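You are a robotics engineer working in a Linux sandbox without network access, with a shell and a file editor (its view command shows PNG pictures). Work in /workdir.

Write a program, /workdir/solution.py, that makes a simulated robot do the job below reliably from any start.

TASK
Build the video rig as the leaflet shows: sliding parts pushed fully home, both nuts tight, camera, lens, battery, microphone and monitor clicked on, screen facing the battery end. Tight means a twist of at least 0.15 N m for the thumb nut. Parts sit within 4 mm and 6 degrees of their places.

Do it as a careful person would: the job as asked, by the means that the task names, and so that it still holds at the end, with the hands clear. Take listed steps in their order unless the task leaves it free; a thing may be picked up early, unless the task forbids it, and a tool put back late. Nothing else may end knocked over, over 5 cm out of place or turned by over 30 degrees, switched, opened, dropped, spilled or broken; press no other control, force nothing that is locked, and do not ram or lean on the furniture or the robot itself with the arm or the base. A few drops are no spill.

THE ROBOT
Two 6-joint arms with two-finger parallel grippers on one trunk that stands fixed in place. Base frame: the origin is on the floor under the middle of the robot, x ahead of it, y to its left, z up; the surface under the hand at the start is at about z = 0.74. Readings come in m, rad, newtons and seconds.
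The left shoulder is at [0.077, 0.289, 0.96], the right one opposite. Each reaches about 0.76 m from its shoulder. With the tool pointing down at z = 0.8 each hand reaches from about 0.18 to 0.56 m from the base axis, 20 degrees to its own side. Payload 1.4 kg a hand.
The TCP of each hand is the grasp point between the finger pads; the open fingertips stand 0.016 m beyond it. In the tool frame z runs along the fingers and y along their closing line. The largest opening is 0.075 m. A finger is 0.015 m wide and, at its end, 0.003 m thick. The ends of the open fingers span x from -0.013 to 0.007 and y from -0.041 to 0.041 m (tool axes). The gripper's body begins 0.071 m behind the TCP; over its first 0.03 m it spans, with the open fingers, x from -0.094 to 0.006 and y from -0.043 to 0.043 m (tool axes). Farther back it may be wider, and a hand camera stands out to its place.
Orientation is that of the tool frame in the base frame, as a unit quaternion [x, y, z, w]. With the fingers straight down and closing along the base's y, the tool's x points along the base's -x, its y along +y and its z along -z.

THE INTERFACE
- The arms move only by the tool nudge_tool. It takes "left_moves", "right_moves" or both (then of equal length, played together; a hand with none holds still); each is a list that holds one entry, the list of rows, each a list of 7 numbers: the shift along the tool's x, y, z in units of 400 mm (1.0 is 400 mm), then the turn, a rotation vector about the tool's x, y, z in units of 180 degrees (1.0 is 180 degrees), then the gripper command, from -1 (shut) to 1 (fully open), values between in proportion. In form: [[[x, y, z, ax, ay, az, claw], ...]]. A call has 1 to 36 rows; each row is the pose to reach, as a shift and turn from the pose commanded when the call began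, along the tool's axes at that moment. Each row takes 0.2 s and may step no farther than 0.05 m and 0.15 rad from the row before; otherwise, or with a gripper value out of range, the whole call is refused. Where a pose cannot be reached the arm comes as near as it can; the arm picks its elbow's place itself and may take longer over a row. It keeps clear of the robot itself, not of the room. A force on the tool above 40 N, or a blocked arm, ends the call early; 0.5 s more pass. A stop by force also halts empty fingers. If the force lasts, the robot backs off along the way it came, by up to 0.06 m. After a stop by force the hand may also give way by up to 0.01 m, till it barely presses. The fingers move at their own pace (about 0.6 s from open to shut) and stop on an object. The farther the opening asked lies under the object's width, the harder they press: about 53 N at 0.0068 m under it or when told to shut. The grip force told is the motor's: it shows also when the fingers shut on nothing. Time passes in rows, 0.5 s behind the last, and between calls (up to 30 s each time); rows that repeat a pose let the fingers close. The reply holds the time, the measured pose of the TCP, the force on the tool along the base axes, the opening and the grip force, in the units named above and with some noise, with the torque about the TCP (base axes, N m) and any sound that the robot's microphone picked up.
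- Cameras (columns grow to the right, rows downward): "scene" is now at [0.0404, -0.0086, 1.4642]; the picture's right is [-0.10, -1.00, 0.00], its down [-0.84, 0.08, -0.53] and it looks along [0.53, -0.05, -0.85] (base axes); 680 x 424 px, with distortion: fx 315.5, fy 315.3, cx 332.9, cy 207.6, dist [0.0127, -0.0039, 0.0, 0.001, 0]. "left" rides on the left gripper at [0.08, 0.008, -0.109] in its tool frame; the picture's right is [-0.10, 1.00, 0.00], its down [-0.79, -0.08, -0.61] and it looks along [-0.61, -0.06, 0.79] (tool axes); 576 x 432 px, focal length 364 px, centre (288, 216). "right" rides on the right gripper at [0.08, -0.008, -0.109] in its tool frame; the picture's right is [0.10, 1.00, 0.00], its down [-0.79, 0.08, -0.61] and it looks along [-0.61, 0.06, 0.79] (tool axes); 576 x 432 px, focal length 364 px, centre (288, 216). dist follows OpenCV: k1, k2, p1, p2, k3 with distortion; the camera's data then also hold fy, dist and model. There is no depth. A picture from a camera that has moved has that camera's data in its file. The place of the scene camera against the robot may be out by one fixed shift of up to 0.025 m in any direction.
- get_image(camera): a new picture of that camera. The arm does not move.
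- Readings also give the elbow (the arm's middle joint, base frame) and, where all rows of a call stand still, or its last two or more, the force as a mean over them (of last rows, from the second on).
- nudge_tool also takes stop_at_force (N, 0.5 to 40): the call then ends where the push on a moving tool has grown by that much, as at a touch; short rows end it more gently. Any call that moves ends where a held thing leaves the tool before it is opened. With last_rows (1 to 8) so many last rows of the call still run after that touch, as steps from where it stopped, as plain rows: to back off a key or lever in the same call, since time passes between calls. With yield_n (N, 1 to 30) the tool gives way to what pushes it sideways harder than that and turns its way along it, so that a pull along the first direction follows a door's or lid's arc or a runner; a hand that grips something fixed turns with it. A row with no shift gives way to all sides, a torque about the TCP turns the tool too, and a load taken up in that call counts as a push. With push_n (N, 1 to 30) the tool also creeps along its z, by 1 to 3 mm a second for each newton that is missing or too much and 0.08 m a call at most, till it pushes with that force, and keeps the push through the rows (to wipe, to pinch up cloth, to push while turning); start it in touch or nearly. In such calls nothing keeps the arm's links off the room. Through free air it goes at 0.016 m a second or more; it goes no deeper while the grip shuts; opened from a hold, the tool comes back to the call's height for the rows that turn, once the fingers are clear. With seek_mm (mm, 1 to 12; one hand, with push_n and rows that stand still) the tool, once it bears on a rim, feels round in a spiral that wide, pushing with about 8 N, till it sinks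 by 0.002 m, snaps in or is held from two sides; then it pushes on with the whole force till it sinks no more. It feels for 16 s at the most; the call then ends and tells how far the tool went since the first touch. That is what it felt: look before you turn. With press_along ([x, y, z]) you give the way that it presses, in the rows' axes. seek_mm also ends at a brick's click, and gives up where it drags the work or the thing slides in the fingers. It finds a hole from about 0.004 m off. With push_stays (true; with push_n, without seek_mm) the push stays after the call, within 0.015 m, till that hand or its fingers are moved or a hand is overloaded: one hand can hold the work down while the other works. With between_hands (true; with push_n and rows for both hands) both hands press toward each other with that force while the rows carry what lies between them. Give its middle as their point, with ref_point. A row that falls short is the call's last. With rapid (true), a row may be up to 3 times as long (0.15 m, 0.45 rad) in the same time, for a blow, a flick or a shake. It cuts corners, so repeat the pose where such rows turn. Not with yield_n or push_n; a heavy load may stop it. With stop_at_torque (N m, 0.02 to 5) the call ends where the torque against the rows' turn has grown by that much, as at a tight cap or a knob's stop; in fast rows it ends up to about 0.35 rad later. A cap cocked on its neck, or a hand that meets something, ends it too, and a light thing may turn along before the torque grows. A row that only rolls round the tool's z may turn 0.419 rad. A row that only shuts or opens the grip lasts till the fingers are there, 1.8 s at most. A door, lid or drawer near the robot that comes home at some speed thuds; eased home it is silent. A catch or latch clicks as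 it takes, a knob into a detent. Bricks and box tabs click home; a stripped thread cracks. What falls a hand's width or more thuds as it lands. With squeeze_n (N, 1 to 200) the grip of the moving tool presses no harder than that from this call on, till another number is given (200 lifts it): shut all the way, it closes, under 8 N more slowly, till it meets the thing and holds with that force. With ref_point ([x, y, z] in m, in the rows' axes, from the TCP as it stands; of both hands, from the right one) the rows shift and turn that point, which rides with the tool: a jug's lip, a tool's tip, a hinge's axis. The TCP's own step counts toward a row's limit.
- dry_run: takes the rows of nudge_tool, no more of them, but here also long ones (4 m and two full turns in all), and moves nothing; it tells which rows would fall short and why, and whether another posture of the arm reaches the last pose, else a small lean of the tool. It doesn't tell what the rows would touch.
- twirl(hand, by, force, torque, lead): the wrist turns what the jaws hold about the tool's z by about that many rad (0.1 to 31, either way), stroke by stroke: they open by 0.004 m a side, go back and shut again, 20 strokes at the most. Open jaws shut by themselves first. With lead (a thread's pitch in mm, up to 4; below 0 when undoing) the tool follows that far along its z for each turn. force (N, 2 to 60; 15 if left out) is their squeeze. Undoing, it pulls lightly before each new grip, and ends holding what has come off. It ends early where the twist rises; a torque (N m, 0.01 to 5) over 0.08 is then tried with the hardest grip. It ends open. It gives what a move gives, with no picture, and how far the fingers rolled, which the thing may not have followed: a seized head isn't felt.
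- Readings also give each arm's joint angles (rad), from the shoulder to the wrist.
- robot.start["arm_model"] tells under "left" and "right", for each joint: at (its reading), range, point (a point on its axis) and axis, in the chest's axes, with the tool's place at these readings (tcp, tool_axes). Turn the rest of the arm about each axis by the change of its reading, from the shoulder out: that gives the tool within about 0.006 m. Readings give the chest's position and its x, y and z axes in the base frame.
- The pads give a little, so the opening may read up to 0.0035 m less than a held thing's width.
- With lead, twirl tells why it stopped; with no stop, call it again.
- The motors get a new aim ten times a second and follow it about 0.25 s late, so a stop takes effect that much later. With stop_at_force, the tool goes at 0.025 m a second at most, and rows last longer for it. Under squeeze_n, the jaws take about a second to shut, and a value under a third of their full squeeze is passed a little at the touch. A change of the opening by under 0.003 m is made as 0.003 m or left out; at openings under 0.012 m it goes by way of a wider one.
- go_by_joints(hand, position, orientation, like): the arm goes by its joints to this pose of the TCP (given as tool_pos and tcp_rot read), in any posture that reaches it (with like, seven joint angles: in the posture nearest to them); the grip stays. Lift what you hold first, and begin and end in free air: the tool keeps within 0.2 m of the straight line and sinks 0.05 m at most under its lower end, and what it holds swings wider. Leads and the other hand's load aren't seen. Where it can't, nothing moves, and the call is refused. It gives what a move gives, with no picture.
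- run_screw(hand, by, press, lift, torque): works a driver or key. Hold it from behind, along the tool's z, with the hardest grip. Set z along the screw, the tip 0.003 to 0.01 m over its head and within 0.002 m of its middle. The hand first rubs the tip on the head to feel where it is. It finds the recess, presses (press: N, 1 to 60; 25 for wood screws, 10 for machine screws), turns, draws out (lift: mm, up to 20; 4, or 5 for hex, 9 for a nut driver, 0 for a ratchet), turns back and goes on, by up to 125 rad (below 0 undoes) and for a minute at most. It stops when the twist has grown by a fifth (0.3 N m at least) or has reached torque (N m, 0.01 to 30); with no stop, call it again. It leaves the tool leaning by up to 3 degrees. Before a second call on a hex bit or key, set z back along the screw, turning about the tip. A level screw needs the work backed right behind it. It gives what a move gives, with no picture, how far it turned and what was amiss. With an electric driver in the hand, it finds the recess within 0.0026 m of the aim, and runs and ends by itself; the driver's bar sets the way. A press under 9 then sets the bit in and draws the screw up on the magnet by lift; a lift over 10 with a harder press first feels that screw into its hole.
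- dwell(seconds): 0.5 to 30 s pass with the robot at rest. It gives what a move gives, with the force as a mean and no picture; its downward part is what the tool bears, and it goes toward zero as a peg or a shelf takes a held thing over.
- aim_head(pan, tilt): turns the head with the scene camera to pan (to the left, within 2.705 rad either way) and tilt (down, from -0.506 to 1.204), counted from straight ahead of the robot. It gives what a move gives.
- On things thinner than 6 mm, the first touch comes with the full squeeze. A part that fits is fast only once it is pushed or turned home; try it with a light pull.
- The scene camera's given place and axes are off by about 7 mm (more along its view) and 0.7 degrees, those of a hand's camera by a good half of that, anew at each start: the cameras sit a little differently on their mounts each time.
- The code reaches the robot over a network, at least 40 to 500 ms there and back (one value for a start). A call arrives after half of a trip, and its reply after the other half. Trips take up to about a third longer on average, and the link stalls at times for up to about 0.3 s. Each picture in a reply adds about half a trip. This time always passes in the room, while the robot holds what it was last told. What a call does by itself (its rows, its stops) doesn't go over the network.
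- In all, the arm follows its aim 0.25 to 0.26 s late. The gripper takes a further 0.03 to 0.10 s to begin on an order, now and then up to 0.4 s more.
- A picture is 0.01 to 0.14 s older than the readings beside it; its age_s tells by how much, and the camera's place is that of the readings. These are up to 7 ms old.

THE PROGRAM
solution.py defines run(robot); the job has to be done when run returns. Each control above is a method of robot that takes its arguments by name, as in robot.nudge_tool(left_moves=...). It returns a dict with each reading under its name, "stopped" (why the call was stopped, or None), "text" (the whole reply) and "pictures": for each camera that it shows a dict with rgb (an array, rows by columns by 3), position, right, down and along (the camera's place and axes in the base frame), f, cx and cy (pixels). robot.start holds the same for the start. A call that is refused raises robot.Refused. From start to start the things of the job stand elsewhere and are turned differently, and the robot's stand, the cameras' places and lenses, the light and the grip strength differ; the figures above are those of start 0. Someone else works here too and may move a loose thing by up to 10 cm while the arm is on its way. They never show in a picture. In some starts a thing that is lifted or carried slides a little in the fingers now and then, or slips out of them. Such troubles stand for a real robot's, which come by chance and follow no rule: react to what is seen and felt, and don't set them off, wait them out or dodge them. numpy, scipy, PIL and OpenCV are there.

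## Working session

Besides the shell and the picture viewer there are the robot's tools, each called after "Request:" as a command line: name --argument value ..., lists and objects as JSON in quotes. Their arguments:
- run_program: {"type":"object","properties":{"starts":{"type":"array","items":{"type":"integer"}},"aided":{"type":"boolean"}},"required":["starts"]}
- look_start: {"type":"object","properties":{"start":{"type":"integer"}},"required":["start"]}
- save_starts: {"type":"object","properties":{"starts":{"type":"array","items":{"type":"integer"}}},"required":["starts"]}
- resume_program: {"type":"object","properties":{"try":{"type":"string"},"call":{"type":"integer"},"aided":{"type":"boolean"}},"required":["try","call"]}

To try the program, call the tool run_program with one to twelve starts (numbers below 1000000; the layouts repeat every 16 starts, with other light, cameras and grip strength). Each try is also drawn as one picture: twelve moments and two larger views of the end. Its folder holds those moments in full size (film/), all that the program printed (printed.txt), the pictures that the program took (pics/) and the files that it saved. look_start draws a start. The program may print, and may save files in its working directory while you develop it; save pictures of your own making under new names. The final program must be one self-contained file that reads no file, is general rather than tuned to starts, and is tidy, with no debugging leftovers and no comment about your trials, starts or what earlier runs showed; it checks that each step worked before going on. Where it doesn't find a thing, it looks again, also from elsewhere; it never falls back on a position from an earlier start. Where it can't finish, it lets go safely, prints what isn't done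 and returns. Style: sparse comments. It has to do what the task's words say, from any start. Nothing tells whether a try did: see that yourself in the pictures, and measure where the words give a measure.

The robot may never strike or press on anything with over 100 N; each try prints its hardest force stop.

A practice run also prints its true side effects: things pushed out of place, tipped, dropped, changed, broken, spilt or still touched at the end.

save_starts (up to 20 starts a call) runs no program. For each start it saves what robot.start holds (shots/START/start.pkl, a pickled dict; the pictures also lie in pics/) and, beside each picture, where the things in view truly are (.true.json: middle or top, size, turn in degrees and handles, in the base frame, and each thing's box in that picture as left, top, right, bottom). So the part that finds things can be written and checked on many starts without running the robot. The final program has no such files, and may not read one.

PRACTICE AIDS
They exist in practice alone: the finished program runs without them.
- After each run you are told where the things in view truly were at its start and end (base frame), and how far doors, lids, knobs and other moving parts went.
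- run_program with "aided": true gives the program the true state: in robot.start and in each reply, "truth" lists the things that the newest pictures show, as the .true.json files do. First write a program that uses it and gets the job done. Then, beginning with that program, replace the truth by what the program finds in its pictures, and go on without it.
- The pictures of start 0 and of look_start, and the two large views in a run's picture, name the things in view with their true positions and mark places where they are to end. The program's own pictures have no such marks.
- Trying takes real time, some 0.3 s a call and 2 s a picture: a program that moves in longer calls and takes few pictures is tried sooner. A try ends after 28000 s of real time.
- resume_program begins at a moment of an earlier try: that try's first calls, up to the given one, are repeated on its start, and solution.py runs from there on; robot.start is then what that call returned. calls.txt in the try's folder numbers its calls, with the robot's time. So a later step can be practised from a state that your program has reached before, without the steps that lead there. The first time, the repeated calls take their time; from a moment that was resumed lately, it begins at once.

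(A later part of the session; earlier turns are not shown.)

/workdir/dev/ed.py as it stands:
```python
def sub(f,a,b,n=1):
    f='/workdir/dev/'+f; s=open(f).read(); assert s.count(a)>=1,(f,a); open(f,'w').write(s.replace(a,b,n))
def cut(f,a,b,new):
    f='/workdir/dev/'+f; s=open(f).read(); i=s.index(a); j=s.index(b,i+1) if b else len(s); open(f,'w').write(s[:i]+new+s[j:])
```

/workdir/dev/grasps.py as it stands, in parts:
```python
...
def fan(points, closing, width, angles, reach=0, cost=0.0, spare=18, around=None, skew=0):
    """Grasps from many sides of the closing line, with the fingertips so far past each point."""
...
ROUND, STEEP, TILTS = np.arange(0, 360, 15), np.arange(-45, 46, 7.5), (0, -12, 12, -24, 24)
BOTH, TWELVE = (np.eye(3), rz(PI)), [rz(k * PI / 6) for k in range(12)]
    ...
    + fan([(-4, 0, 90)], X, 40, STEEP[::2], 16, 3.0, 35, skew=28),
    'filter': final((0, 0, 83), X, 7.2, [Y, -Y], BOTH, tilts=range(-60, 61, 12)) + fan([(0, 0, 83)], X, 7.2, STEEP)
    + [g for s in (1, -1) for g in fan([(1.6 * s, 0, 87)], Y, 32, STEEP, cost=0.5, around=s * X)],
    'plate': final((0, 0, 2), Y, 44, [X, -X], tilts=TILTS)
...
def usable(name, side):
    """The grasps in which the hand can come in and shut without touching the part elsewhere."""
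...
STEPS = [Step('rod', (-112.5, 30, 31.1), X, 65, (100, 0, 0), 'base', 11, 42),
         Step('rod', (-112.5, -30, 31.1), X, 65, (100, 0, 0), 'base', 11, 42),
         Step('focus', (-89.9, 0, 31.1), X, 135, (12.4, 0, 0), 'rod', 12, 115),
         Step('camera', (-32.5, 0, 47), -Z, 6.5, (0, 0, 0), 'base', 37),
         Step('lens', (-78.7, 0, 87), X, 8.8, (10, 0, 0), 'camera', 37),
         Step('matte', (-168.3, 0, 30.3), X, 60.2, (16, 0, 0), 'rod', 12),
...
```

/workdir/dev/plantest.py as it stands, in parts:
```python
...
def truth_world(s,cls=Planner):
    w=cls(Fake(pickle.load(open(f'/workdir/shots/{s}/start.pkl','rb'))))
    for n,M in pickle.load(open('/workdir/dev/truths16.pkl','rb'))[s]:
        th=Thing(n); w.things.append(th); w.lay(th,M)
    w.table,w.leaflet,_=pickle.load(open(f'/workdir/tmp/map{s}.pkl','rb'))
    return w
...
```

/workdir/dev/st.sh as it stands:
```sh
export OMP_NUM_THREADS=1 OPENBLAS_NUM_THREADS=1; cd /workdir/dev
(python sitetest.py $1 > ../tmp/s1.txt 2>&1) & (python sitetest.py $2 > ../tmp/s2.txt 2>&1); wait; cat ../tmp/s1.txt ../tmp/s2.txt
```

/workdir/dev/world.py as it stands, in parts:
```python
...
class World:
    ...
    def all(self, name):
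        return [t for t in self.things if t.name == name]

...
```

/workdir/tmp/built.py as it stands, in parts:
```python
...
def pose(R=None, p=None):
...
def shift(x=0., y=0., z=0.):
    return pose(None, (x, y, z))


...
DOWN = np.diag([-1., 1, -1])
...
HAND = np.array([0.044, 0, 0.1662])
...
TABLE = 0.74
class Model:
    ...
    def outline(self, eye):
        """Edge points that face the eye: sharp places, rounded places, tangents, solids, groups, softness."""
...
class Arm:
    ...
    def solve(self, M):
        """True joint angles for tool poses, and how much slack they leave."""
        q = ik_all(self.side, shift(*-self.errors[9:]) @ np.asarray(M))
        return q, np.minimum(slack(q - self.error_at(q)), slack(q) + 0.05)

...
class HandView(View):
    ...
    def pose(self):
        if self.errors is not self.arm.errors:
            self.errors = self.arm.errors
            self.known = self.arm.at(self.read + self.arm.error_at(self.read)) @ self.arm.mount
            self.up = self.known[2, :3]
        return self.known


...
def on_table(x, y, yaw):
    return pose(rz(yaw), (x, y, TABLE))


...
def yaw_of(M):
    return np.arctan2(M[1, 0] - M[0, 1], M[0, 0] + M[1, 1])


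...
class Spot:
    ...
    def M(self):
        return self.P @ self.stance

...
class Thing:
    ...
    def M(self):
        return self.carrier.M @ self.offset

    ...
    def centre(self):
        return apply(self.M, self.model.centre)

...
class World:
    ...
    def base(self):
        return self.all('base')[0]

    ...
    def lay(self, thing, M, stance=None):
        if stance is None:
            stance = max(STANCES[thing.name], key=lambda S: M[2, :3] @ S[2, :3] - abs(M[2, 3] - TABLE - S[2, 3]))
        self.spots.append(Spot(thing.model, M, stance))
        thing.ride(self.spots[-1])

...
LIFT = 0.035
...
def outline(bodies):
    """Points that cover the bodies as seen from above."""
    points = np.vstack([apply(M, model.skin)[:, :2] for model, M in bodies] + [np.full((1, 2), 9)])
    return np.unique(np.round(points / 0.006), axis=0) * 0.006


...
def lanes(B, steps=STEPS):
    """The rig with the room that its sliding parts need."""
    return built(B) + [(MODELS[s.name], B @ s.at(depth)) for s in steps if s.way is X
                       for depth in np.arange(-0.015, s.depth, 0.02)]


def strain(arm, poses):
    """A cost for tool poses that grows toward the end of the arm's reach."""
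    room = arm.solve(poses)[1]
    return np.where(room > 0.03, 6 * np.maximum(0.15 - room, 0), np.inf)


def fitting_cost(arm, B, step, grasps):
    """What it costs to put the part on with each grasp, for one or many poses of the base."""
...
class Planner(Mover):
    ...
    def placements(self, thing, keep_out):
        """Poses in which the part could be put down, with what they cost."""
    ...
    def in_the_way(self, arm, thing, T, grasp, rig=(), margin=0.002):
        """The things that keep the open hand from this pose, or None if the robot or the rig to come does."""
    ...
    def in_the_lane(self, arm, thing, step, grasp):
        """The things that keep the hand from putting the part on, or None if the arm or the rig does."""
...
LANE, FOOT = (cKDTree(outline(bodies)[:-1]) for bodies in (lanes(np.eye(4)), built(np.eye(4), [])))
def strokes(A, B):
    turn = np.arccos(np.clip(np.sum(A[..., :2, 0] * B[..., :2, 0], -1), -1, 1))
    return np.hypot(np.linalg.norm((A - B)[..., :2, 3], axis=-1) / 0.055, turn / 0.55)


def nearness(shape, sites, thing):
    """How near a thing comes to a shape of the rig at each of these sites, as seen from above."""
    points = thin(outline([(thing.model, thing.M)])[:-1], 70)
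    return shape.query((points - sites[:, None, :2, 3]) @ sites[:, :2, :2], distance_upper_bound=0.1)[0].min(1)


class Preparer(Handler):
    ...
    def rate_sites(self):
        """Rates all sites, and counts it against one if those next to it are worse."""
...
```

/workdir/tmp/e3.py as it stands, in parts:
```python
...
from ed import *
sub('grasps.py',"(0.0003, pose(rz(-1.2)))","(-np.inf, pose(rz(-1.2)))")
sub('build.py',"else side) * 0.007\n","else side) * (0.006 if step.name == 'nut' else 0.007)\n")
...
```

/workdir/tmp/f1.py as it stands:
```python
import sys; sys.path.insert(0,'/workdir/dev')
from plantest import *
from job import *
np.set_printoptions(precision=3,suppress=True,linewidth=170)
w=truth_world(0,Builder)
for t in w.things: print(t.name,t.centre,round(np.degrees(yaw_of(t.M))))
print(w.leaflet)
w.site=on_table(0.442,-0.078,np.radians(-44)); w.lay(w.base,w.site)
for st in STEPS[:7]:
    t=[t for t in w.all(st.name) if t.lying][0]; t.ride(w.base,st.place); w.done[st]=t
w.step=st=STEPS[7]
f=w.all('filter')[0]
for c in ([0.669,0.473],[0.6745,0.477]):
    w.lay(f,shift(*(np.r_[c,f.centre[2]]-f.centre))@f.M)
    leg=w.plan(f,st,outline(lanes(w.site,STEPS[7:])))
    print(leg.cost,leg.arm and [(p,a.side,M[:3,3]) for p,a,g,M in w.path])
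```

```bash
cd /workdir/dev && export OMP_NUM_THREADS=1 OPENBLAS_NUM_THREADS=1 && cat ground.py | cut -c1-160; cat >> /workdir/tmp/f1.py <<'EOF'
for site in ((0.442,-0.078,-44),(0.44,-0.08,-40)):
  w.site=on_table(site[0],site[1],np.radians(site[2])); w.lay(w.base,w.site)
  for arm in w.arms:
    gs=usable('filter',arm.side); c=fitting_cost(arm,w.site,st,gs)
    for g,x in zip(gs,c):
        if np.isfinite(x): print(site,arm.side,g.G[:3,2],g.G[:3,0],round(x,2),w.in_the_lane(arm,f,st,g))
arm=w.arms[0]
for g in usable('filter','left'):
    T=f.M@g.G
    if arm.solve(T)[1]>0: print(T[:3,2],w.in_the_way(arm,f,T,g,(),0.01), T[2,3]-T[2,:3]@HAND-TABLE)
print(len(w.placements(f,outline(lanes(w.site,STEPS[7:])))))
EOF
python /workdir/tmp/f1.py | tail -n +22; grep "site\|drag\|filter" ../runs/040_start64/log.txt | cut -c1-140 | grep -v "hold\|see"
```

```text
from skills import *

SITES = np.array([[[on_table(x, y, yaw) for yaw in np.arange(36) * PI / 18] for y in np.arange(-0.24, 0.25, 0.02)]
                  for x in np.arange(0.24, 0.53, 0.02)])
LANE, FOOT = (cKDTree(outline(bodies)[:-1]) for bodies in (lanes(np.eye(4)), built(np.eye(4), [])))


def strokes(A, B):
    turn = np.arccos(np.clip(np.sum(A[..., :2, 0] * B[..., :2, 0], -1), -1, 1))
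    return np.hypot(np.linalg.norm((A - B)[..., :2, 3], axis=-1) / 0.055, turn / 0.55)


def nearness(shape, sites, thing):
    """How near a thing comes to a shape of the rig at each of these sites, as seen from above."""
    points = thin(outline([(thing.model, thing.M)])[:-1], 70)
    return shape.query((points - sites[:, None, :2, 3]) @ sites[:, :2, :2], distance_upper_bound=0.1)[0].min(1)


class Preparer(Handler):
    """Gets the base to where the arms can build on it, with room around it."""

    def reach_cost(self, sites):
        """What the arms' reach makes the steps cost at each of these sites."""
        total = np.zeros(len(sites))
        for step in STEPS:
            i, costs = np.flatnonzero(np.isfinite(total)), []
            grasps = [g for g in GRASPS[step.name] if g.turn is not None and g.turn[0, 0] > 0.99]
            for arm in self.arms:
                above = [pose(R @ DOWN, t.centre + 0.02 * Z) for R in TWELVE for t in self.all(step.name)]
                reached = not above or np.isfinite(strain(arm, above)).any()
                handover = 0 if reached else 8 if step.name in ('rod', 'filter') else 1.5
                cost = handover + (fitting_cost(arm, sites[i], step, grasps) + [g.cost for g in grasps]).min(1)
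                if step.name == 'lens':
                    cost += strain(self.other(arm), sites[i, None] @ np.array([g.G for g in BRACES[:24]])).min(1)
                    outward = sites[i, :2, 3] - 0.12 * sites[i, :2, 0] - (0.06, 0.3 * SIDE[arm.side])
                    cost += np.where(np.sum(outward * sites[i, :2, 0], 1) < -0.08, np.inf, 0)
                costs.append(cost)
            total[i] += np.min(costs, 0)
            if step.name == 'nut':
                poses = sites[i, None] @ np.array([step.at(-0.01) @ g.turn @ g.G for g in grasps])
                rolls = np.max([np.sum(arm.solve(poses)[1] > 0.14, 1) for arm in self.arms], 0)
                total[i] += np.where(rolls > 2, 0.4 * np.maximum(6 - rolls, 0), np.inf)
        points = thin(LANE.data, 150) @ sites[:, :2, :2].transpose(0, 2, 1) + sites[:, None, :2, 3]
        foot = thin(FOOT.data, 60) @ sites[:, :2, :2].transpose(0, 2, 1) + sites[:, None, :2, 3]
        room = np.minimum(self.margin(foot).min(1), self.margin(points, False).min(1))
        room = np.minimum(room, points[..., 0].min(1) - 0.15)
        return total + np.where(room > 0.02, 30 * np.maximum(0.07 - room, 0), np.inf)

    def choose_site(self):
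        """The best site, the base's way there, and the things that are in the way."""
        here, things = self.base.M, [t for t in self.things if t.loose]
        sites, costs = np.vstack([[here], self.sites]), np.r_[self.reach_cost(here[None]), self.site_costs]
        costs[1:] += 0.8 + 0.7 * strokes(here, self.sites)
        spare, blocks = np.r_[0, np.full(len(self.sites), 0.01)], {}
        for thing in things:
            towers = thing.centre[2] > TABLE + 0.04 and not thing.portable
            room = nearness(LANE, sites, thing) - spare - 0.045 * towers
            blocks[thing] = (room < 0.02) & thing.portable
            if thing.portable:
                costs += 1.2 * blocks[thing]
            elif thing.name == 'lens rest':
                costs += 1.5 * (room < 0.005) + 20 * (nearness(FOOT, sites, thing) < spare)
            else:
                costs += 20 * (room < 0.008) + 40 * np.maximum(0.03 - room, 0)
        best = np.inf, None
        for k in np.argsort(costs):
            if costs[k] >= best[0]:
                break
            way = np.array(line(here, sites[k], 0.015, 0.12))
            met = [t for t in things if k and nearness(FOOT, way, t).min() < (0.016 if t.portable else 0.007)]
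            cost = costs[k] + sum(1.2 if t.portable else 20 for t in met if not blocks[t][k])
            if cost < best[0]:
                hindering = [t for t in things if t.portable and (blocks[t][k] or t in met)]
                best = cost, sites[k], way[:len(way) * bool(k)], hindering
        if best[1] is None:
            raise Trouble('there is no place to build the rig')
        dbg('site', round(best[0], 1), round(costs[0], 1), *(np.r_[M[:2, 3] * 1000, np.degrees(yaw_of(M))].round() for M in (here, best[1])), [t.name for t in b
        return best[1:]

    def drag(self, goal):
        """Grips the base by its tongue, takes some of its weight and draws it to the goal."""
        base = self.base

        def cost(arm, g):
            poses = np.array([shift(z=LIFT) @ base.M, base.M, goal, shift(z=LIFT) @ goal]) @ g.G
            blocked = any(self.in_the_way(arm, base, T, g) != [] for T in poses[1:3])
            return g.cost + 2 * strain(arm, poses).max() + 9 * blocked + base.failed.count((arm, g))

        arm, grasp = min(itertools.product(self.arms, TONGUE), key=lambda option: cost(*option))
        base.failed.append((arm, grasp))
        B, tips = self.take_hold(arm, base, grasp), 0.01 * Z
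        motion = unit(np.r_[(goal - B)[:2, 3], 0, 0, 0, 0.1 * yaw_of(goal @ inv(B))])
        wrench, limits = motion * [11, 11, 0, 0, 0, 0.8] + [0, 0, 15, 0, 0, 0], np.array([24, 24, 15, 0, 0, 1.4])
        try:
            arm.lean(B @ inv(arm.seat), 15 * Z, tips)
            for M in line(B, goal, 0.007, 0.08) + [goal] * 8:
                T = M @ inv(arm.seat)
                arm.lean(T, wrench, tips)
                lag = np.r_[apply(T, tips) - apply(arm.tool, tips), rlog(T[:3, :3] @ arm.tool[:3, :3].T)]
                lag[:2] += FLEX * wrench[:2]
                dbg('  drag', wrench[[0, 1, 5]], lag * 1000, round(arm.width * 1000, 1))
                wrench = np.clip(wrench + lag * [150, 150, 0, 0, 0, 3], -limits, limits)
                there = M is goal and np.hypot(*lag[:2]) < 0.004 and abs(lag[5]) < 0.03
                if there or lag[2] < -0.009 or abs(arm.width - grasp.width) > 0.004:
                    break
        finally:
            self.let_go(arm, grasp.opening)
            self.lay(base, arm.tool @ arm.seat)
        arm.slide(self.away(arm, arm.tool, Z), 0.01)
        base.failed.pop()
        self.inspect(arm, base)

    def make_room(self):
        """Does what comes next, and tells whether the building can begin."""
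        self.site, way, things = self.choose_site()
        keep_out = outline(lanes(self.site) + [(self.base.model, M) for M in way])
        keep_out = np.vstack([keep_out + 0.015 * R[0, :2] for R in TWELVE[::2]])
        legs = [self.put_aside(thing, keep_out, [self.base]) for thing in things or self.cut_off()]
        if any(leg.arm for leg in legs):
            self.carry_out(min(legs, key=lambda leg: leg.cost))
        elif things:
            for thing in things:
                thing.stuck = True
        elif len(way):
            count = int(strokes(self.base.M, self.site)) + 1
            self.drag(between(self.base.M, self.site, 1 / count))
            self.site_costs += (count == 1) * np.maximum(1.5 - strokes(self.sites, self.site), 0.3)
        else:
            return True

    def cut_off(self):
        """The parts that the hands could hardly fetch once the rig stands."""
        keep_out = outline(lanes(self.site))
        legs = [self.plan(t, self.step_for(t), keep_out) for t in self.things if t.portable and not t.visited]
        return [leg.thing for leg in legs if not leg.arm or 3 <= leg.grasp.cost < 5 and not leg.grasp.skewed]

    def rate_sites(self):
        """Rates all sites, and counts it against one if those next to it are worse."""
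        costs = self.reach_cost(SITES.reshape(-1, 4, 4)).reshape(SITES.shape[:3])
        possible = np.isfinite(costs)
        around = np.array([np.roll(costs, way, axis)[possible] for way in (1, -1) for axis in range(3)])
        self.site, self.step, self.sites = self.base.M, None, SITES[possible]
        self.site_costs = costs[possible] + 0.4 * np.clip(around - costs[possible], 0, 4).mean(0)
inf None
inf None
(0.442, -0.078, -44) left [ 0.    -0.407 -0.914] [ 0.     0.914 -0.407] 0.6 []
(0.442, -0.078, -44) left [ 0.    -0.208 -0.978] [ 0.     0.978 -0.208] 0.4 []
(0.442, -0.078, -44) left [ 0.  0. -1.] [0. 1. 0.] 0.35 []
(0.442, -0.078, -44) left [ 0.     0.208 -0.978] [0.    0.978 0.208] 0.43 []
(0.442, -0.078, -44) left [ 0.     0.407 -0.914] [0.    0.914 0.407] 0.64 []
(0.442, -0.078, -44) left [-0.     0.407 -0.914] [ 0.    -0.914 -0.407] 0.6 []
(0.442, -0.078, -44) left [-0.     0.208 -0.978] [ 0.    -0.978 -0.208] 0.4 []
(0.442, -0.078, -44) left [ 0.  0. -1.] [ 0. -1.  0.] 0.35 []
(0.442, -0.078, -44) left [ 0.    -0.208 -0.978] [ 0.    -0.978  0.208] 0.43 []
(0.442, -0.078, -44) left [ 0.    -0.407 -0.914] [ 0.    -0.914  0.407] 0.64 []
(0.442, -0.078, -44) left [ 0.    -0.407 -0.914] [ 0.    -0.914  0.407] 0.5 []
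(0.442, -0.078, -44) left [ 0.    -0.208 -0.978] [ 0.    -0.978  0.208] 0.35 []
(0.442, -0.078, -44) left [ 0.  0. -1.] [ 0. -1.  0.] 0.33 []
(0.442, -0.078, -44) left [ 0.     0.208 -0.978] [ 0.    -0.978 -0.208] 0.45 []
(0.442, -0.078, -44) left [ 0.     0.407 -0.914] [ 0.    -0.914 -0.407] 0.71 []
(0.442, -0.078, -44) left [-0.     0.407 -0.914] [-0.     0.914  0.407] 0.5 []
(0.442, -0.078, -44) left [-0.     0.208 -0.978] [-0.     0.978  0.208] 0.35 []
(0.442, -0.078, -44) left [ 0.  0. -1.] [-0.  1.  0.] 0.33 []
(0.442, -0.078, -44) left [ 0.    -0.208 -0.978] [-0.     0.978 -0.208] 0.45 []
(0.442, -0.078, -44) left [ 0.    -0.407 -0.914] [-0.     0.914 -0.407] 0.71 []
(0.442, -0.078, -44) right [ 0.     0.208 -0.978] [ 0.    -0.978 -0.208] 0.0 []
(0.442, -0.078, -44) right [ 0.     0.407 -0.914] [ 0.    -0.914 -0.407] 0.0 []
(0.442, -0.078, -44) right [ 0.     0.588 -0.809] [ 0.    -0.809 -0.588] 0.0 []
(0.442, -0.078, -44) right [ 0.     0.743 -0.669] [ 0.    -0.669 -0.743] 0.0 []
(0.442, -0.078, -44) right [ 0.     0.866 -0.5  ] [ 0.    -0.5   -0.866] 0.0 None
(0.442, -0.078, -44) right [ 0.    -0.208 -0.978] [-0.     0.978 -0.208] 0.0 []
(0.442, -0.078, -44) right [ 0.    -0.407 -0.914] [-0.     0.914 -0.407] 0.0 []
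(0.442, -0.078, -44) right [ 0.    -0.588 -0.809] [-0.     0.809 -0.588] 0.0 []
(0.442, -0.078, -44) right [ 0.    -0.743 -0.669] [-0.     0.669 -0.743] 0.0 []
(0.442, -0.078, -44) right [ 0.    -0.866 -0.5  ] [-0.     0.5   -0.866] 0.0 None
(0.44, -0.08, -40) left [ 0.    -0.588 -0.809] [ 0.     0.809 -0.588] 0.4 []
(0.44, -0.08, -40) left [ 0.    -0.407 -0.914] [ 0.     0.914 -0.407] 0.24 []
(0.44, -0.08, -40) left [ 0.    -0.208 -0.978] [ 0.     0.978 -0.208] 0.26 []
(0.44, -0.08, -40) left [ 0.  0. -1.] [0. 1. 0.] 0.41 []
(0.44, -0.08, -40) left [ 0.     0.208 -0.978] [0.    0.978 0.208] 0.69 []
(0.44, -0.08, -40) left [-0.     0.588 -0.809] [ 0.    -0.809 -0.588] 0.4 []
(0.44, -0.08, -40) left [-0.     0.407 -0.914] [ 0.    -0.914 -0.407] 0.24 []
(0.44, -0.08, -40) left [-0.     0.208 -0.978] [ 0.    -0.978 -0.208] 0.26 []
(0.44, -0.08, -40) left [ 0.  0. -1.] [ 0. -1.  0.] 0.41 []
(0.44, -0.08, -40) left [ 0.    -0.208 -0.978] [ 0.    -0.978  0.208] 0.69 []
(0.44, -0.08, -40) left [ 0.    -0.743 -0.669] [ 0.    -0.669  0.743] 0.5 []
(0.44, -0.08, -40) left [ 0.    -0.588 -0.809] [ 0.    -0.809  0.588] 0.18 []
(0.44, -0.08, -40) left [ 0.    -0.407 -0.914] [ 0.    -0.914  0.407] 0.07 []
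(0.44, -0.08, -40) left [ 0.    -0.208 -0.978] [ 0.    -0.978  0.208] 0.12 []
(0.44, -0.08, -40) left [ 0.  0. -1.] [ 0. -1.  0.] 0.29 []
(0.44, -0.08, -40) left [ 0.     0.208 -0.978] [ 0.    -0.978 -0.208] 0.61 []
(0.44, -0.08, -40) left [-0.     0.743 -0.669] [-0.     0.669  0.743] 0.5 []
(0.44, -0.08, -40) left [-0.     0.588 -0.809] [-0.     0.809  0.588] 0.18 []
(0.44, -0.08, -40) left [-0.     0.407 -0.914] [-0.     0.914  0.407] 0.07 []
(0.44, -0.08, -40) left [-0.     0.208 -0.978] [-0.     0.978  0.208] 0.12 []
(0.44, -0.08, -40) left [ 0.  0. -1.] [-0.  1.  0.] 0.29 []
(0.44, -0.08, -40) left [ 0.    -0.208 -0.978] [-0.     0.978 -0.208] 0.61 []
(0.44, -0.08, -40) right [ 0.     0.208 -0.978] [ 0.    -0.978 -0.208] 0.0 []
(0.44, -0.08, -40) right [ 0.     0.407 -0.914] [ 0.    -0.914 -0.407] 0.0 []
(0.44, -0.08, -40) right [ 0.     0.588 -0.809] [ 0.    -0.809 -0.588] 0.0 []
(0.44, -0.08, -40) right [ 0.     0.743 -0.669] [ 0.    -0.669 -0.743] 0.0 []
(0.44, -0.08, -40) right [ 0.     0.866 -0.5  ] [ 0.    -0.5   -0.866] 0.0 None
(0.44, -0.08, -40) right [ 0.    -0.208 -0.978] [-0.     0.978 -0.208] 0.0 []
(0.44, -0.08, -40) right [ 0.    -0.407 -0.914] [-0.     0.914 -0.407] 0.0 []
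(0.44, -0.08, -40) right [ 0.    -0.588 -0.809] [-0.     0.809 -0.588] 0.0 []
(0.44, -0.08, -40) right [ 0.    -0.743 -0.669] [-0.     0.669 -0.743] 0.0 []
(0.44, -0.08, -40) right [ 0.    -0.866 -0.5  ] [-0.     0.5   -0.866] 0.0 None
[ 0.866  0.    -0.5  ] [] 0.2153060796608386
[ 0.743  0.    -0.669] [] 0.24089925156137326
[ 0.743  0.    -0.669] [] 0.24089925156137326
[ 0.866  0.    -0.5  ] [] 0.2153060796608386
[ 0.609  0.    -0.793] None 0.2578213393339336
[ 0.707  0.    -0.707] [] 0.24628689373261714
207
38 site 27.8 inf [ 546.   94. -150.] [460. -80. -40.] ['mic', 'camera', 'lens']
57 site 26.6 inf [ 546.   94. -150.] [460. -80. -40.] ['mic', 'camera']
77 site 25.4 inf [ 546.   94. -150.] [460. -80. -40.] ['camera']
89 site 25.4 inf [ 546.   94. -150.] [460. -80. -40.] ['camera']
118 site 24.2 inf [ 546.   95. -150.] [460. -80. -40.] []
135 site 24.2 inf [ 546.   94. -150.] [460. -80. -40.] []
147   drag [-3.2 -6.9  0.6] [ -2.8   8.   -4.8  46.7   1.4 -26.9] 11.8
148   drag [-3.6 -5.7  0.5] [-0.8  7.1 -4.7 35.   1.3 -4.5] 11.8
149   drag [-3.7 -4.6  0.5] [-0.2  6.3 -4.6 29.2  4.6  2.2] 11.8
150   drag [-3.7 -3.6  0.5] [ 0.3  4.3 -5.8 23.7  7.7 12.6] 11.8
151   drag [-3.7 -3.   0.5] [-0.3  3.4 -6.9 23.7  7.3 13.4] 11.8
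152   drag [-3.7 -2.5  0.6] [-1.   2.6 -8.  23.6  9.6  6.2] 11.6
153   drag [-3.9 -2.1  0.6] [-1.2  2.6 -7.7 20.3  7.4  5.7] 11.6
157 site 23.6 inf [ 530.   60. -129.] [460. -80. -40.] []
170   drag [-3.4 -6.8  0.6] [-0.5  5.7 -4.9 43.7  5.6 -6.4] 12.0
171   drag [-3.4 -6.   0.6] [ 1.4  7.5 -5.4 38.4  8.8  0.8] 11.8
172   drag [-3.2 -4.8  0.6] [-1.   6.4 -5.5 30.4  6.8 11.9] 11.8
173   drag [-3.4 -3.9  0.6] [-2.6  4.8 -6.4 30.9 12.9 15.2] 11.8
174   drag [-3.8 -3.2  0.6] [ -4.    1.7 -10.9  32.5   9.6 -24.2] 11.8
178 site 23.1 inf [ 522.   31. -114.] [460. -80. -40.] []
190   drag [-3.8 -7.   0.5] [-3.6 -1.4 -3.4  9.7 12.1  8.5] 11.8
191   drag [-4.4 -7.2  0.6] [-4.9 -2.9 -3.5  8.3 17.5 11.1] 11.8
192   drag [-5.1 -7.7  0.6] [-6.1 -3.2 -5.   7.8 19.5  9. ] 11.8
193   drag [-6.  -8.2  0.6] [-6.2 -4.5 -6.   1.9 20.2 13.9] 11.8
194   drag [-6.9 -8.8  0.7] [-6.2 -4.5 -8.  -0.7 22.8  7.6] 11.8
195   drag [-7.9 -9.5  0.7] [-6.2 -3.9 -7.4  2.5 20.8  4.6] 11.8
196   drag [ -8.8 -10.1   0.7] [-5.6 -2.6 -7.8  9.9 18.5 -7.5] 11.8
197   drag [ -9.6 -10.5   0.7] [-5.5 -2.7 -7.8 10.2 18.  -7.6] 11.6
198   drag [-10.5 -10.9   0.7] [ -5.6  -2.4  -7.8  11.7  16.  -10.3] 11.6
199   drag [-11.3 -11.3   0.6] [ -5.3  -2.   -7.5  13.8  14.  -11.9] 11.6
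200   drag [-12.1 -11.6   0.6] [ -4.3  -0.8  -7.9  18.8   9.2 -13.2] 11.6
201   drag [-12.7 -11.7   0.6] [ -3.    0.3  -7.8  22.    3.3 -11. ] 11.6
205 site 22.5 inf [509.   3. -95.] [460. -80. -40.] []
218   drag [-4.  -6.7  0.6] [-3.8 -2.6 -2.1  6.6 10.1 23.9] 11.8
219   drag [-4.5 -7.1  0.6] [-5.6 -4.3 -3.5 -1.1 13.7 27.5] 11.8
220   drag [-5.4 -7.7  0.7] [-6.3 -4.1 -4.7 -3.9 14.2 17. ] 11.8
221   drag [-6.3 -8.4  0.8] [-6.6 -4.8 -5.7 -3.2 18.2 12.1] 12.0
222   drag [-7.3 -9.1  0.8] [-6.7 -5.8 -7.2 -6.5 18.  12.6] 12.0
223   drag [-8.3 -9.9  0.8] [-6.6 -4.4 -7.2 -5.3 17.4  6.9] 11.8
224   drag [ -9.3 -10.6   0.9] [-6.5 -4.2 -6.8 -2.2 16.7  0.4] 11.8
225   drag [-10.3 -11.2   0.9] [-5.5 -3.1 -7.1  3.  12.7 -2.6] 11.8
226   drag [-11.1 -11.7   0.9] [-5.5 -2.3 -7.2  3.   9.6 -4.4] 11.8
227   drag [-11.9 -12.    0.8] [-4.8 -1.5 -6.9  6.3  5.5 -5.7] 11.8
228   drag [-12.6 -12.3   0.8] [-4.  -0.6 -6.8 11.3  0.3 -5. ] 11.6
229   drag [-13.2 -12.4   0.8] [-3.2  0.1 -6.9 12.8 -0.9 -6.7] 11.8
233 site 22.0 inf [497. -24. -78.] [460. -80. -40.] []
243   drag [-4.  -6.7  0.6] [-2.5 -2.1 -2.9  7.9  4.7 34.3] 12.0
244   drag [-4.4 -7.1  0.7] [-4.  -3.8 -2.7  1.7 11.1 29.7] 12.0
245   drag [-5.  -7.6  0.8] [-5.4 -4.1 -3.8 -1.8 13.8 21. ] 12.2
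246   drag [-5.8 -8.2  0.8] [-6.1 -5.9 -4.5 -5.  16.4 18.8] 12.6
247   drag [-6.7 -9.1  0.9] [-6.1 -4.6 -6.   1.1 15.6  5. ] 12.6
248   drag [-7.6 -9.8  0.9] [-4.5 -2.1 -6.3  6.5 12.3  2.5] 12.4
249   drag [ -8.3 -10.1   0.9] [-3.4 -0.5 -6.  10.3  5.5  2.3] 12.4
253 site 21.5 inf [484. -48. -62.] [460. -80. -40.] []
263   drag [-4.8 -6.3  0.6] [-2.3 -2.5 -2.2  2.2  1.6 43.9] 12.0
264   drag [-5.1 -6.7  0.7] [-3.9 -4.4 -2.  -3.5  9.2 40.7] 12.4
265   drag [-5.7 -7.4  0.8] [-5.5 -4.7 -3.4 -3.8 15.  20.2] 12.8
266   drag [-6.5 -8.1  0.9] [-5.9 -5.  -4.5  0.4 17.  11.4] 13.2
267   drag [-7.4 -8.8  0.9] [-6.  -4.6 -4.6  3.  13.6 12.4] 13.6
268   drag [-8.3 -9.5  0.9] [-4.6 -2.4 -6.1  8.4  9.5  5.7] 14.0
269   drag [-9.  -9.9  1. ] [-3.  -0.1 -6.2 12.4  1.7  6.5] 13.6
273 site 22.5 inf [468. -73. -48.] [460. -80. -40.] []
284   drag [-4.8 -4.   0.7] [-1.9 -1.2 -2.3  3.8 -0.4 44.6] 12.0
285   drag [-5.1 -4.2  0.8] [-3.3 -1.  -2.3 -2.3  0.3 45.8] 13.2
286   drag [-5.5 -4.3  0.9] [-2.6 -2.5 -2.2 -0.7  1.8 27.8] 13.2
290 site 24.0 inf [468. -73. -48.] [460. -80. -40.] []
300   drag [-5.  -3.8  0.7] [-1.5 -1.5 -2.1  0.3 -3.8 43.9] 12.0
301   drag [-5.2 -4.   0.8] [-2.9 -2.6 -2.6 -4.9  2.  39.6] 13.0
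302   drag [-5.7 -4.4  0.9] [-3.2 -2.4 -2.8 -3.9  4.5 23.6] 13.0
303   drag [-6.2 -4.8  1. ] [-3.2 -2.6 -2.5 -2.4  4.  18.1] 13.0
304   drag [-6.7 -5.2  1. ] [-3.2 -2.5 -2.6 -2.2  4.6 16.2] 13.2
305   drag [-7.1 -5.6  1.1] [-2.8 -2.9 -2.2 -0.7  3.9  5.8] 13.2
306   drag [-7.6 -6.   1.1] [-3.  -2.3 -2.2 -0.7  3.2  1. ] 13.2
310 site 25.4 inf [467. -75. -46.] [440. -80. -60.] ['mic']
329 site 24.2 inf [467. -75. -46.] [440. -80. -60.] []
338   drag [-7.9 -1.5 -0.5] [ -0.1   0.   -2.1   3.  -19.3  10.1] 12.0
339   drag [-7.9 -1.5 -0.5] [  1.4   2.1  -2.    7.9 -22.9  37. ] 12.0
340   drag [-7.7 -1.2 -0.4] [ -0.8   2.8  -3.    6.1 -20.2  32.9] 12.0
341   drag [-7.8 -0.7 -0.3] [ -2.4   3.2  -2.9   5.2 -14.   26.4] 12.0
342   drag [-8.2 -0.3 -0.2] [ -1.7   3.7  -3.1   3.9 -12.7  30.7] 12.0
343   drag [-8.4  0.3 -0.1] [ -1.7   3.6  -3.3   3.  -11.4  30.1] 12.0
344   drag [-8.7  0.8 -0. ] [ -1.6   3.5  -2.9   2.8 -12.5  27.6] 12.0
348 site 25.3 inf [445. -85. -62.] [440. -80. -60.] []
356   drag [-5.9  7.8  0.4] [ -1.5  -0.2  -1.8 -11.6  -9.    4. ] 12.0
357   drag [-6.2  7.8  0.4] [ -1.5  -0.4  -2.5 -12.7  -6.4   1.2] 12.0
361 site 26.8 inf [444. -81. -60.] [440. -80. -60.] []
369   drag [-9.7  4.4  0.2] [  1.2  -1.   -2.7  -8.1 -15.7   8.5] 12.0
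370   drag [-9.5  4.2  0.2] [  1.2  -1.   -2.9 -10.4 -16.2  10.8] 12.0
374 site 28.1 inf [440. -81. -61.] [460. -80. -40.] []
384   drag [5.  0.2 0.7] [ -8.9  -3.2  -4.8  -6.1  50.7 -53.4] 12.0
385   drag [ 3.7 -0.3  0.6] [ -7.1  -3.1  -6.   -6.4  51.5 -26. ] 12.0
386   drag [ 2.6 -0.8  0.5] [-6.3 -2.9 -5.7 -7.2 43.7 -1.5] 12.0
387   drag [ 1.7 -1.2  0.5] [ -6.3  -4.1  -6.  -12.5  36.4   3.8] 12.0
388   drag [ 0.7 -1.8  0.5] [ -4.8  -4.8  -6.8 -18.7  33.7  18.6] 12.0
389   drag [-0.  -2.6  0.5] [ -5.6  -5.1  -6.5 -15.9  31.   11.7] 11.8
390   drag [-0.8 -3.3  0.6] [ -4.7  -4.6  -6.  -11.9  26.6  11.7] 11.8
391   drag [-1.5 -4.   0.6] [ -4.5  -4.6  -6.  -11.5  25.7  11.7] 11.8
392   drag [-2.2 -4.7  0.6] [ -4.4  -4.5  -6.1 -12.7  23.9  10.7] 11.8
393   drag [-2.9 -5.4  0.7] [ -4.2  -4.   -5.1 -10.7  21.2   9.2] 11.8
394   drag [-3.5 -6.   0.7] [-3.9 -2.  -5.5 -5.9 17.6  7.5] 11.8
395   drag [-4.1 -6.3  0.7] [-3.8 -1.6 -5.1 -4.9 15.7  8. ] 11.8
396   drag [-4.7 -6.5  0.7] [-3.9 -1.4 -5.1 -4.2 15.6  6.3] 11.8
400 site 29.2 inf [464. -76. -41.] [460. -80. -40.] []
409   drag [-7.8 -6.8  0.3] [-3.7 -0.5 -1.2  5.4 -5.7 22.1] 12.0
410   drag [-8.4 -6.9  0.3] [-2.8  0.7 -1.3  6.3 -5.2 26.5] 12.0
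414 site 30.2 inf [464. -79. -42.] [440. -80. -60.] []
425   drag [-6.5 -0.4 -0.6] [  1.5   1.   -1.5   6.1 -20.2  14.1] 12.0
426   drag [-6.3 -0.3 -0.6] [  1.    1.9  -2.4   6.  -18.6  11.1] 12.0
427   drag [-6.1 -0.  -0.6] [ -0.1   2.5  -2.7   6.4 -21.1   1.5] 12.0
428   drag [-6.1  0.4 -0.6] [  0.9   3.5  -3.1   2.7 -19.7  10.4] 12.0
429   drag [-6.   0.9 -0.5] [  1.2   3.4  -2.9   3.4 -21.    9.7] 12.0
433 site 19.6 19.6 [440. -84. -60.] [440. -84. -60.] []
784 filter left 0.9 False 48
791   grip filter 6.2 7.2 [-0.4 -0.5  0.2]
820   fitted filter 0.72 1.00 0.29 depth 79.5 of 79.5 [-0.4  0.   0.  -1.5 -7.8 -0.9]
0 [ck 08filter call 820]
820 DONE filter real 2337 cpu 136 mem 315 sim 1654
```

```bash
cd /workdir/dev && export OMP_NUM_THREADS=1 OPENBLAS_NUM_THREADS=1 && cat > /workdir/tmp/e4.py <<'EOF'
import sys; sys.path.insert(0,'/workdir/dev')
from ed import *
sub('grasps.py',"tilts=range(-60, 61, 12)) + fan([(0, 0, 83)], X, 7.2, STEEP)\n","tilts=range(-60, 61, 6))\n")
sub('ground.py',"""                above = [pose(R @ DOWN, t.centre + 0.02 * Z) for R in TWELVE for t in self.all(step.name)]
                reached = not above or np.isfinite(strain(arm, above)).any()
                handover = 0 if reached else 8 if step.name in ('rod', 'filter') else 1.5
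                cost = handover + (fitting_cost(arm, sites[i], step, grasps) + [g.cost for g in grasps]).min(1)
""","""                cost = fitting_cost(arm, sites[i], step, grasps) + [g.cost for g in grasps]
                cost = (cost + self.fetching_cost(arm, step.name, grasps)).min(1)
""")
sub('ground.py','''    def reach_cost(self, sites):
''','''    def fetching_cost(self, arm, name, grasps):
        """What it roughly costs to get a part into these grasps. The filter can't be put down to be gripped anew."""
        things = self.all(name)
        if name == 'filter' and things:
            T = np.array([[things[0].M @ pose(R) @ g.G for g in grasps] for R in BOTH])
            return np.maximum(strain(arm, T), strain(arm, shift(z=LIFT) @ T)).min(0, initial=30)
        above = [pose(R @ DOWN, t.centre + 0.02 * Z) for R in TWELVE for t in things]
        return 0 if not above or np.isfinite(strain(arm, above)).any() else 8 if name == 'rod' else 1.5

    def reach_cost(self, sites):
''')
EOF
python /workdir/tmp/e4.py; bash st.sh "0 1 2 3" "4 5 6 7"; sed -n '/def margin/,/^    def /p;/def map_table/,/most = 0.8/p' world.py; grep -n "^GRID\|^CELL\|^MAP" *.py; cat topv.py
```

```text
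0 [[541, 92, -150], [440, -100, -40]] [inf]->[8.6] 28s >mic >cam >nut D D D D D D 
    rod:l0.0 rod:l0.0 foc:ll0.0 cam:rr0.0 len:l0.0 mat:l0.4 bat:rrr0.0 fil:l1.2 pla:rr0.0 nut:r0.0 nut:r0.0 mic:rr0.1 mon:rrr0.2 r0.7 r0.6 l3.4 r0.2 [19, 19]
1 [[358, -113, 98], [340, -80, -120]] [49.1]->[1.6] 35s >foc >mat D D D D D 
    rod:l0.0 rod:ll0.0 foc:l0.0 cam:rrr0.0 len:l0.6 mat:l0.0 bat:rrr0.2 fil:l0.2 pla:r0.0 nut:l0.0 nut:rr0.0 mic:rrr0.2 mon:rrr0.0 l0.7 l0.7 r3.3 l0.2 [19, 19]
2 [[490, 93, -130], [420, -80, -90]] [inf]->[2.8] 21s >cam >mon D D D D 
    rod:l0.0 rod:l0.0 foc:l0.2 cam:rr0.0 len:l0.0 mat:ll0.0 bat:rrr0.1 fil:l0.2 pla:rr0.1 nut:r0.0 nut:r0.0 mic:rrr0.2 mon:rr0.2 l0.7 l0.7 r3.4 l0.2 [13, 19]
3 [[435, 81, 74], [400, 80, 50]] [24.3]->[5.5] 10s >cam D 
    rod:l0.0 rod:l0.0 foc:rr0.0 cam:lll0.0 len:rr0.0 mat:ll0.0 bat:rrr0.4 fil:l0.2 pla:r0.4 nut:l0.0 nut:ll0.0 mic:rrr0.1 mon:rrl0.2 r0.7 r0.6 r3.3 r0.2 [19, 19]
4 [[379, 80, -85], [380, 0, -90]] [5.2]->[2.5] 16s >bat D D 
    rod:l0.0 rod:l0.0 foc:ll0.0 cam:rrr0.0 len:l0.8 mat:l0.0 bat:ll0.1 fil:l0.3 pla:r0.2 nut:l0.0 nut:l0.0 mic:rr0.3 mon:rrrr0.2 l0.6 l0.7 r3.3 l0.2 [19, 19]
5 [[452, -47, -98], [431, -96, -59]] [inf]->[1.9] 18s D >foc D >len 
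    rod:l0.0 rod:l0.0 foc:r0.1 cam:rrr0.0 len:l0.0 mat:l0.0 bat:rr0.0 fil:l0.1 pla:r0.0 nut:r0.0 nut:lr0.0 mic:rr0.1 mon:rrr0.2 l0.6 l0.7 l3.5 l0.2 [19, 19]
6 [[377, 140, 98], [360, 0, -90]] [inf]->[0.7] 49s >bat D D D D D D D 
    rod:l0.0 rod:l0.0 foc:l0.0 cam:lll0.0 len:ll0.0 mat:l0.6 bat:r0.2 fil:l0.1 pla:r0.2 nut:l0.0 nut:ll0.0 mic:rrr0.3 mon:rrr0.2 l0.6 l0.7 l3.5 l0.2 [19, 19]
7 [[388, -17, 18], [380, -20, -60]] [inf]->[4.8] 16s >len D D D 
    rod:l0.0 rod:l0.0 foc:l*l0.0 cam:rrrr0.0 len:l0.0 mat:l0.0 bat:rr0.0 fil:l0.2 pla:r0.2 nut:l0.0 nut:rr0.0 mic:llr0.1 mon:rrr0.2 l0.7 l0.7 NOfocus l0.2 [19, 19]
    def map_table(self, views):
        """The outline of as much of the table as has been seen, and the foot of the leaflet."""
        x, y = np.meshgrid(np.arange(0.1, 1.0, 0.01), np.arange(-0.8, 0.8, 0.01))
        points, votes = np.stack([x, y, 0 * x + TABLE], -1), 0
        for view in views:
            P = apply(inv(view.pose), points)
            seen = np.where(P[..., 2] > 0.05, view.class_at(view.project(P)), len(CLASSES) - 1)
            votes = votes + np.eye(len(CLASSES))[seen] / np.sum(P * P, -1, keepdims=True)
        green, light = (votes[..., CLASSES.index(k)] / (votes[..., :-1].sum(-1) + 1) for k in ('table', 'light'))
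        mask = cv2.morphologyEx((green > 0.23).astype(np.uint8), cv2.MORPH_OPEN, np.ones((4, 4), np.uint8))
        _, labels, stats, _ = cv2.connectedComponentsWithStats(mask)
        if len(stats) > 1:
            self.table = ConvexHull(points[labels == 1 + stats[1:, cv2.CC_STAT_AREA].argmax(), :2]).equations
        u, v = np.meshgrid(np.arange(-30, 31), np.arange(-30, 31))
        most = 0.8
    def margin(self, points, edges=True):
        """How far points of the table are from the leaflet and from the table's edges."""
        p = (points - self.leaflet[:2, 3]) @ self.leaflet[:2, :2]
        return np.minimum(-(points @ self.table[:, :2].T + self.table[:, 2]).max(-1) if edges else 1,
                          np.maximum(-p[..., 0], np.abs(p[..., 1]) - 0.23))

    def take_stock(self, views):
detect.py:28:CELLS, SHIFTS, YAWS = 28, 9, 24
from plantest import *
from topview import top
import cv2
ims=[]
for s in map(int,sys.argv[1:]):
    w=truth_world(s); sc=600
    im=top([(t.name,t.M) for t in w.things],sc=sc,label=str(s))
    px=lambda p:np.rint(np.c_[(0.68-p[:,1])*sc,(0.80-p[:,0])*sc]).astype(np.int32)
    cv2.polylines(im,[px(np.array([[0,.44],[.15,.44],[.15,-.44],[0,-.44]]))],False,(0,0,0))
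    cv2.polylines(im,[px(apply(w.leaflet,[(0,-.23,0),(0,.23,0)]))],False,(0,0,255))
    g=np.stack(np.meshgrid(np.arange(0,.8,.005),np.arange(-.62,.68,.005)),-1).reshape(-1,2); m=w.margin(g)
    for p in px(g[np.abs(m)<0.003]): cv2.circle(im,tuple(map(int,p)),1,(0,160,0))
    ims.append(im)
while len(ims)%2: ims.append(0*ims[0])
cv2.imwrite('/workdir/tmp/m.png',np.vstack([np.hstack(ims[i:i+2]) for i in range(0,len(ims),2)]))
```

```bash
cd /workdir/dev && export OMP_NUM_THREADS=1 OPENBLAS_NUM_THREADS=1 && python topv.py 0 7 9 11 && cat > /workdir/tmp/f2.py <<'EOF'
import sys; sys.path.insert(0,'/workdir/dev')
from plantest import *
from job import *
np.set_printoptions(precision=1,suppress=True,linewidth=170)
w=truth_world(int(sys.argv[1]),Builder); w.rate_sites()
c=w.site_costs.copy(); extra=np.zeros(len(c)); N={}
for t in w.things:
    if t.loose and not t.portable:
        towers=t.centre[2]>TABLE+.04
        room=nearness(LANE,w.sites,t)-.01-.045*towers
        extra+=1.5*(room<.005)+20*(nearness(FOOT,w.sites,t)<.01) if t.name=='lens rest' else 20*(room<.008)+40*np.maximum(.03-room,0)
raw=w.reach_cost(w.sites)
for k in np.argsort(c+extra)[:30]:
    M=w.sites[k]; print(np.r_[M[:2,3]*1000,np.degrees(yaw_of(M))],round(raw[k],1),round(c[k],1),round(extra[k],1),round(strokes(w.base.M,M),1))
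EOF
python /workdir/tmp/f2.py 0
```

```text
[440. -80. -40.] 8.7 9.6 0.0 5.0
[ 440. -100.  -40.] 8.6 9.7 0.0 5.3
[ 440. -100.  -60.] 7.9 9.1 1.5 4.9
[ 440. -120.  -40.] 9.3 10.6 0.0 5.5
[ 440. -100.  -70.] 8.1 9.2 1.5 4.7
[440. -80. -50.] 8.6 9.4 1.5 4.8
[460. -80. -20.] 9.7 11.1 0.0 5.4
[440. -40.  20.] 9.8 11.2 0.0 6.2
[440. -80. -60.] 9.1 9.7 1.5 4.6
[440. -40.  30.] 10.3 11.4 0.0 6.5
[ 420. -100.  -80.] 8.1 9.3 2.1 4.7
[440. -20.  30.] 10.1 11.4 0.0 6.3
[460. -60. -20.] 10.3 11.7 0.0 5.2
[440. -80. -70.] 8.5 9.6 2.4 4.4
[ 420. -100.  -90.] 8.8 9.9 2.3 4.5
[440. -60. -50.] 9.9 10.7 1.5 4.6
[440. -60. -40.] 9.6 10.7 1.5 4.8
[440. -60. -60.] 10.1 10.9 1.5 4.4
[460. -80. -50.] 9.8 11.1 1.5 4.7
[440.  40.  30.] 11.4 12.6 0.0 6.1
[440.  40.  40.] 11.8 12.9 0.0 5.8
[440. -40. -60.] 10.9 12.3 2.1 4.2
[440.  40.  60.] 12.1 13.3 1.5 5.2
[440. -60.  40.] 16.6 17.3 0.0 6.3
[ 460. -100.  -20.] 16.8 17.4 0.0 5.6
[440. -60.  50.] 16.6 17.7 0.0 6.1
[ 460. -100.   10.] 16.4 17.8 0.0 6.3
[ 460. -100.  -30.] 16.6 18.0 0.0 5.4
[440. -40.  50.] 17.1 18.0 0.0 5.9
[ 440. -100.   20.] 16.9 18.0 0.0 6.7
```

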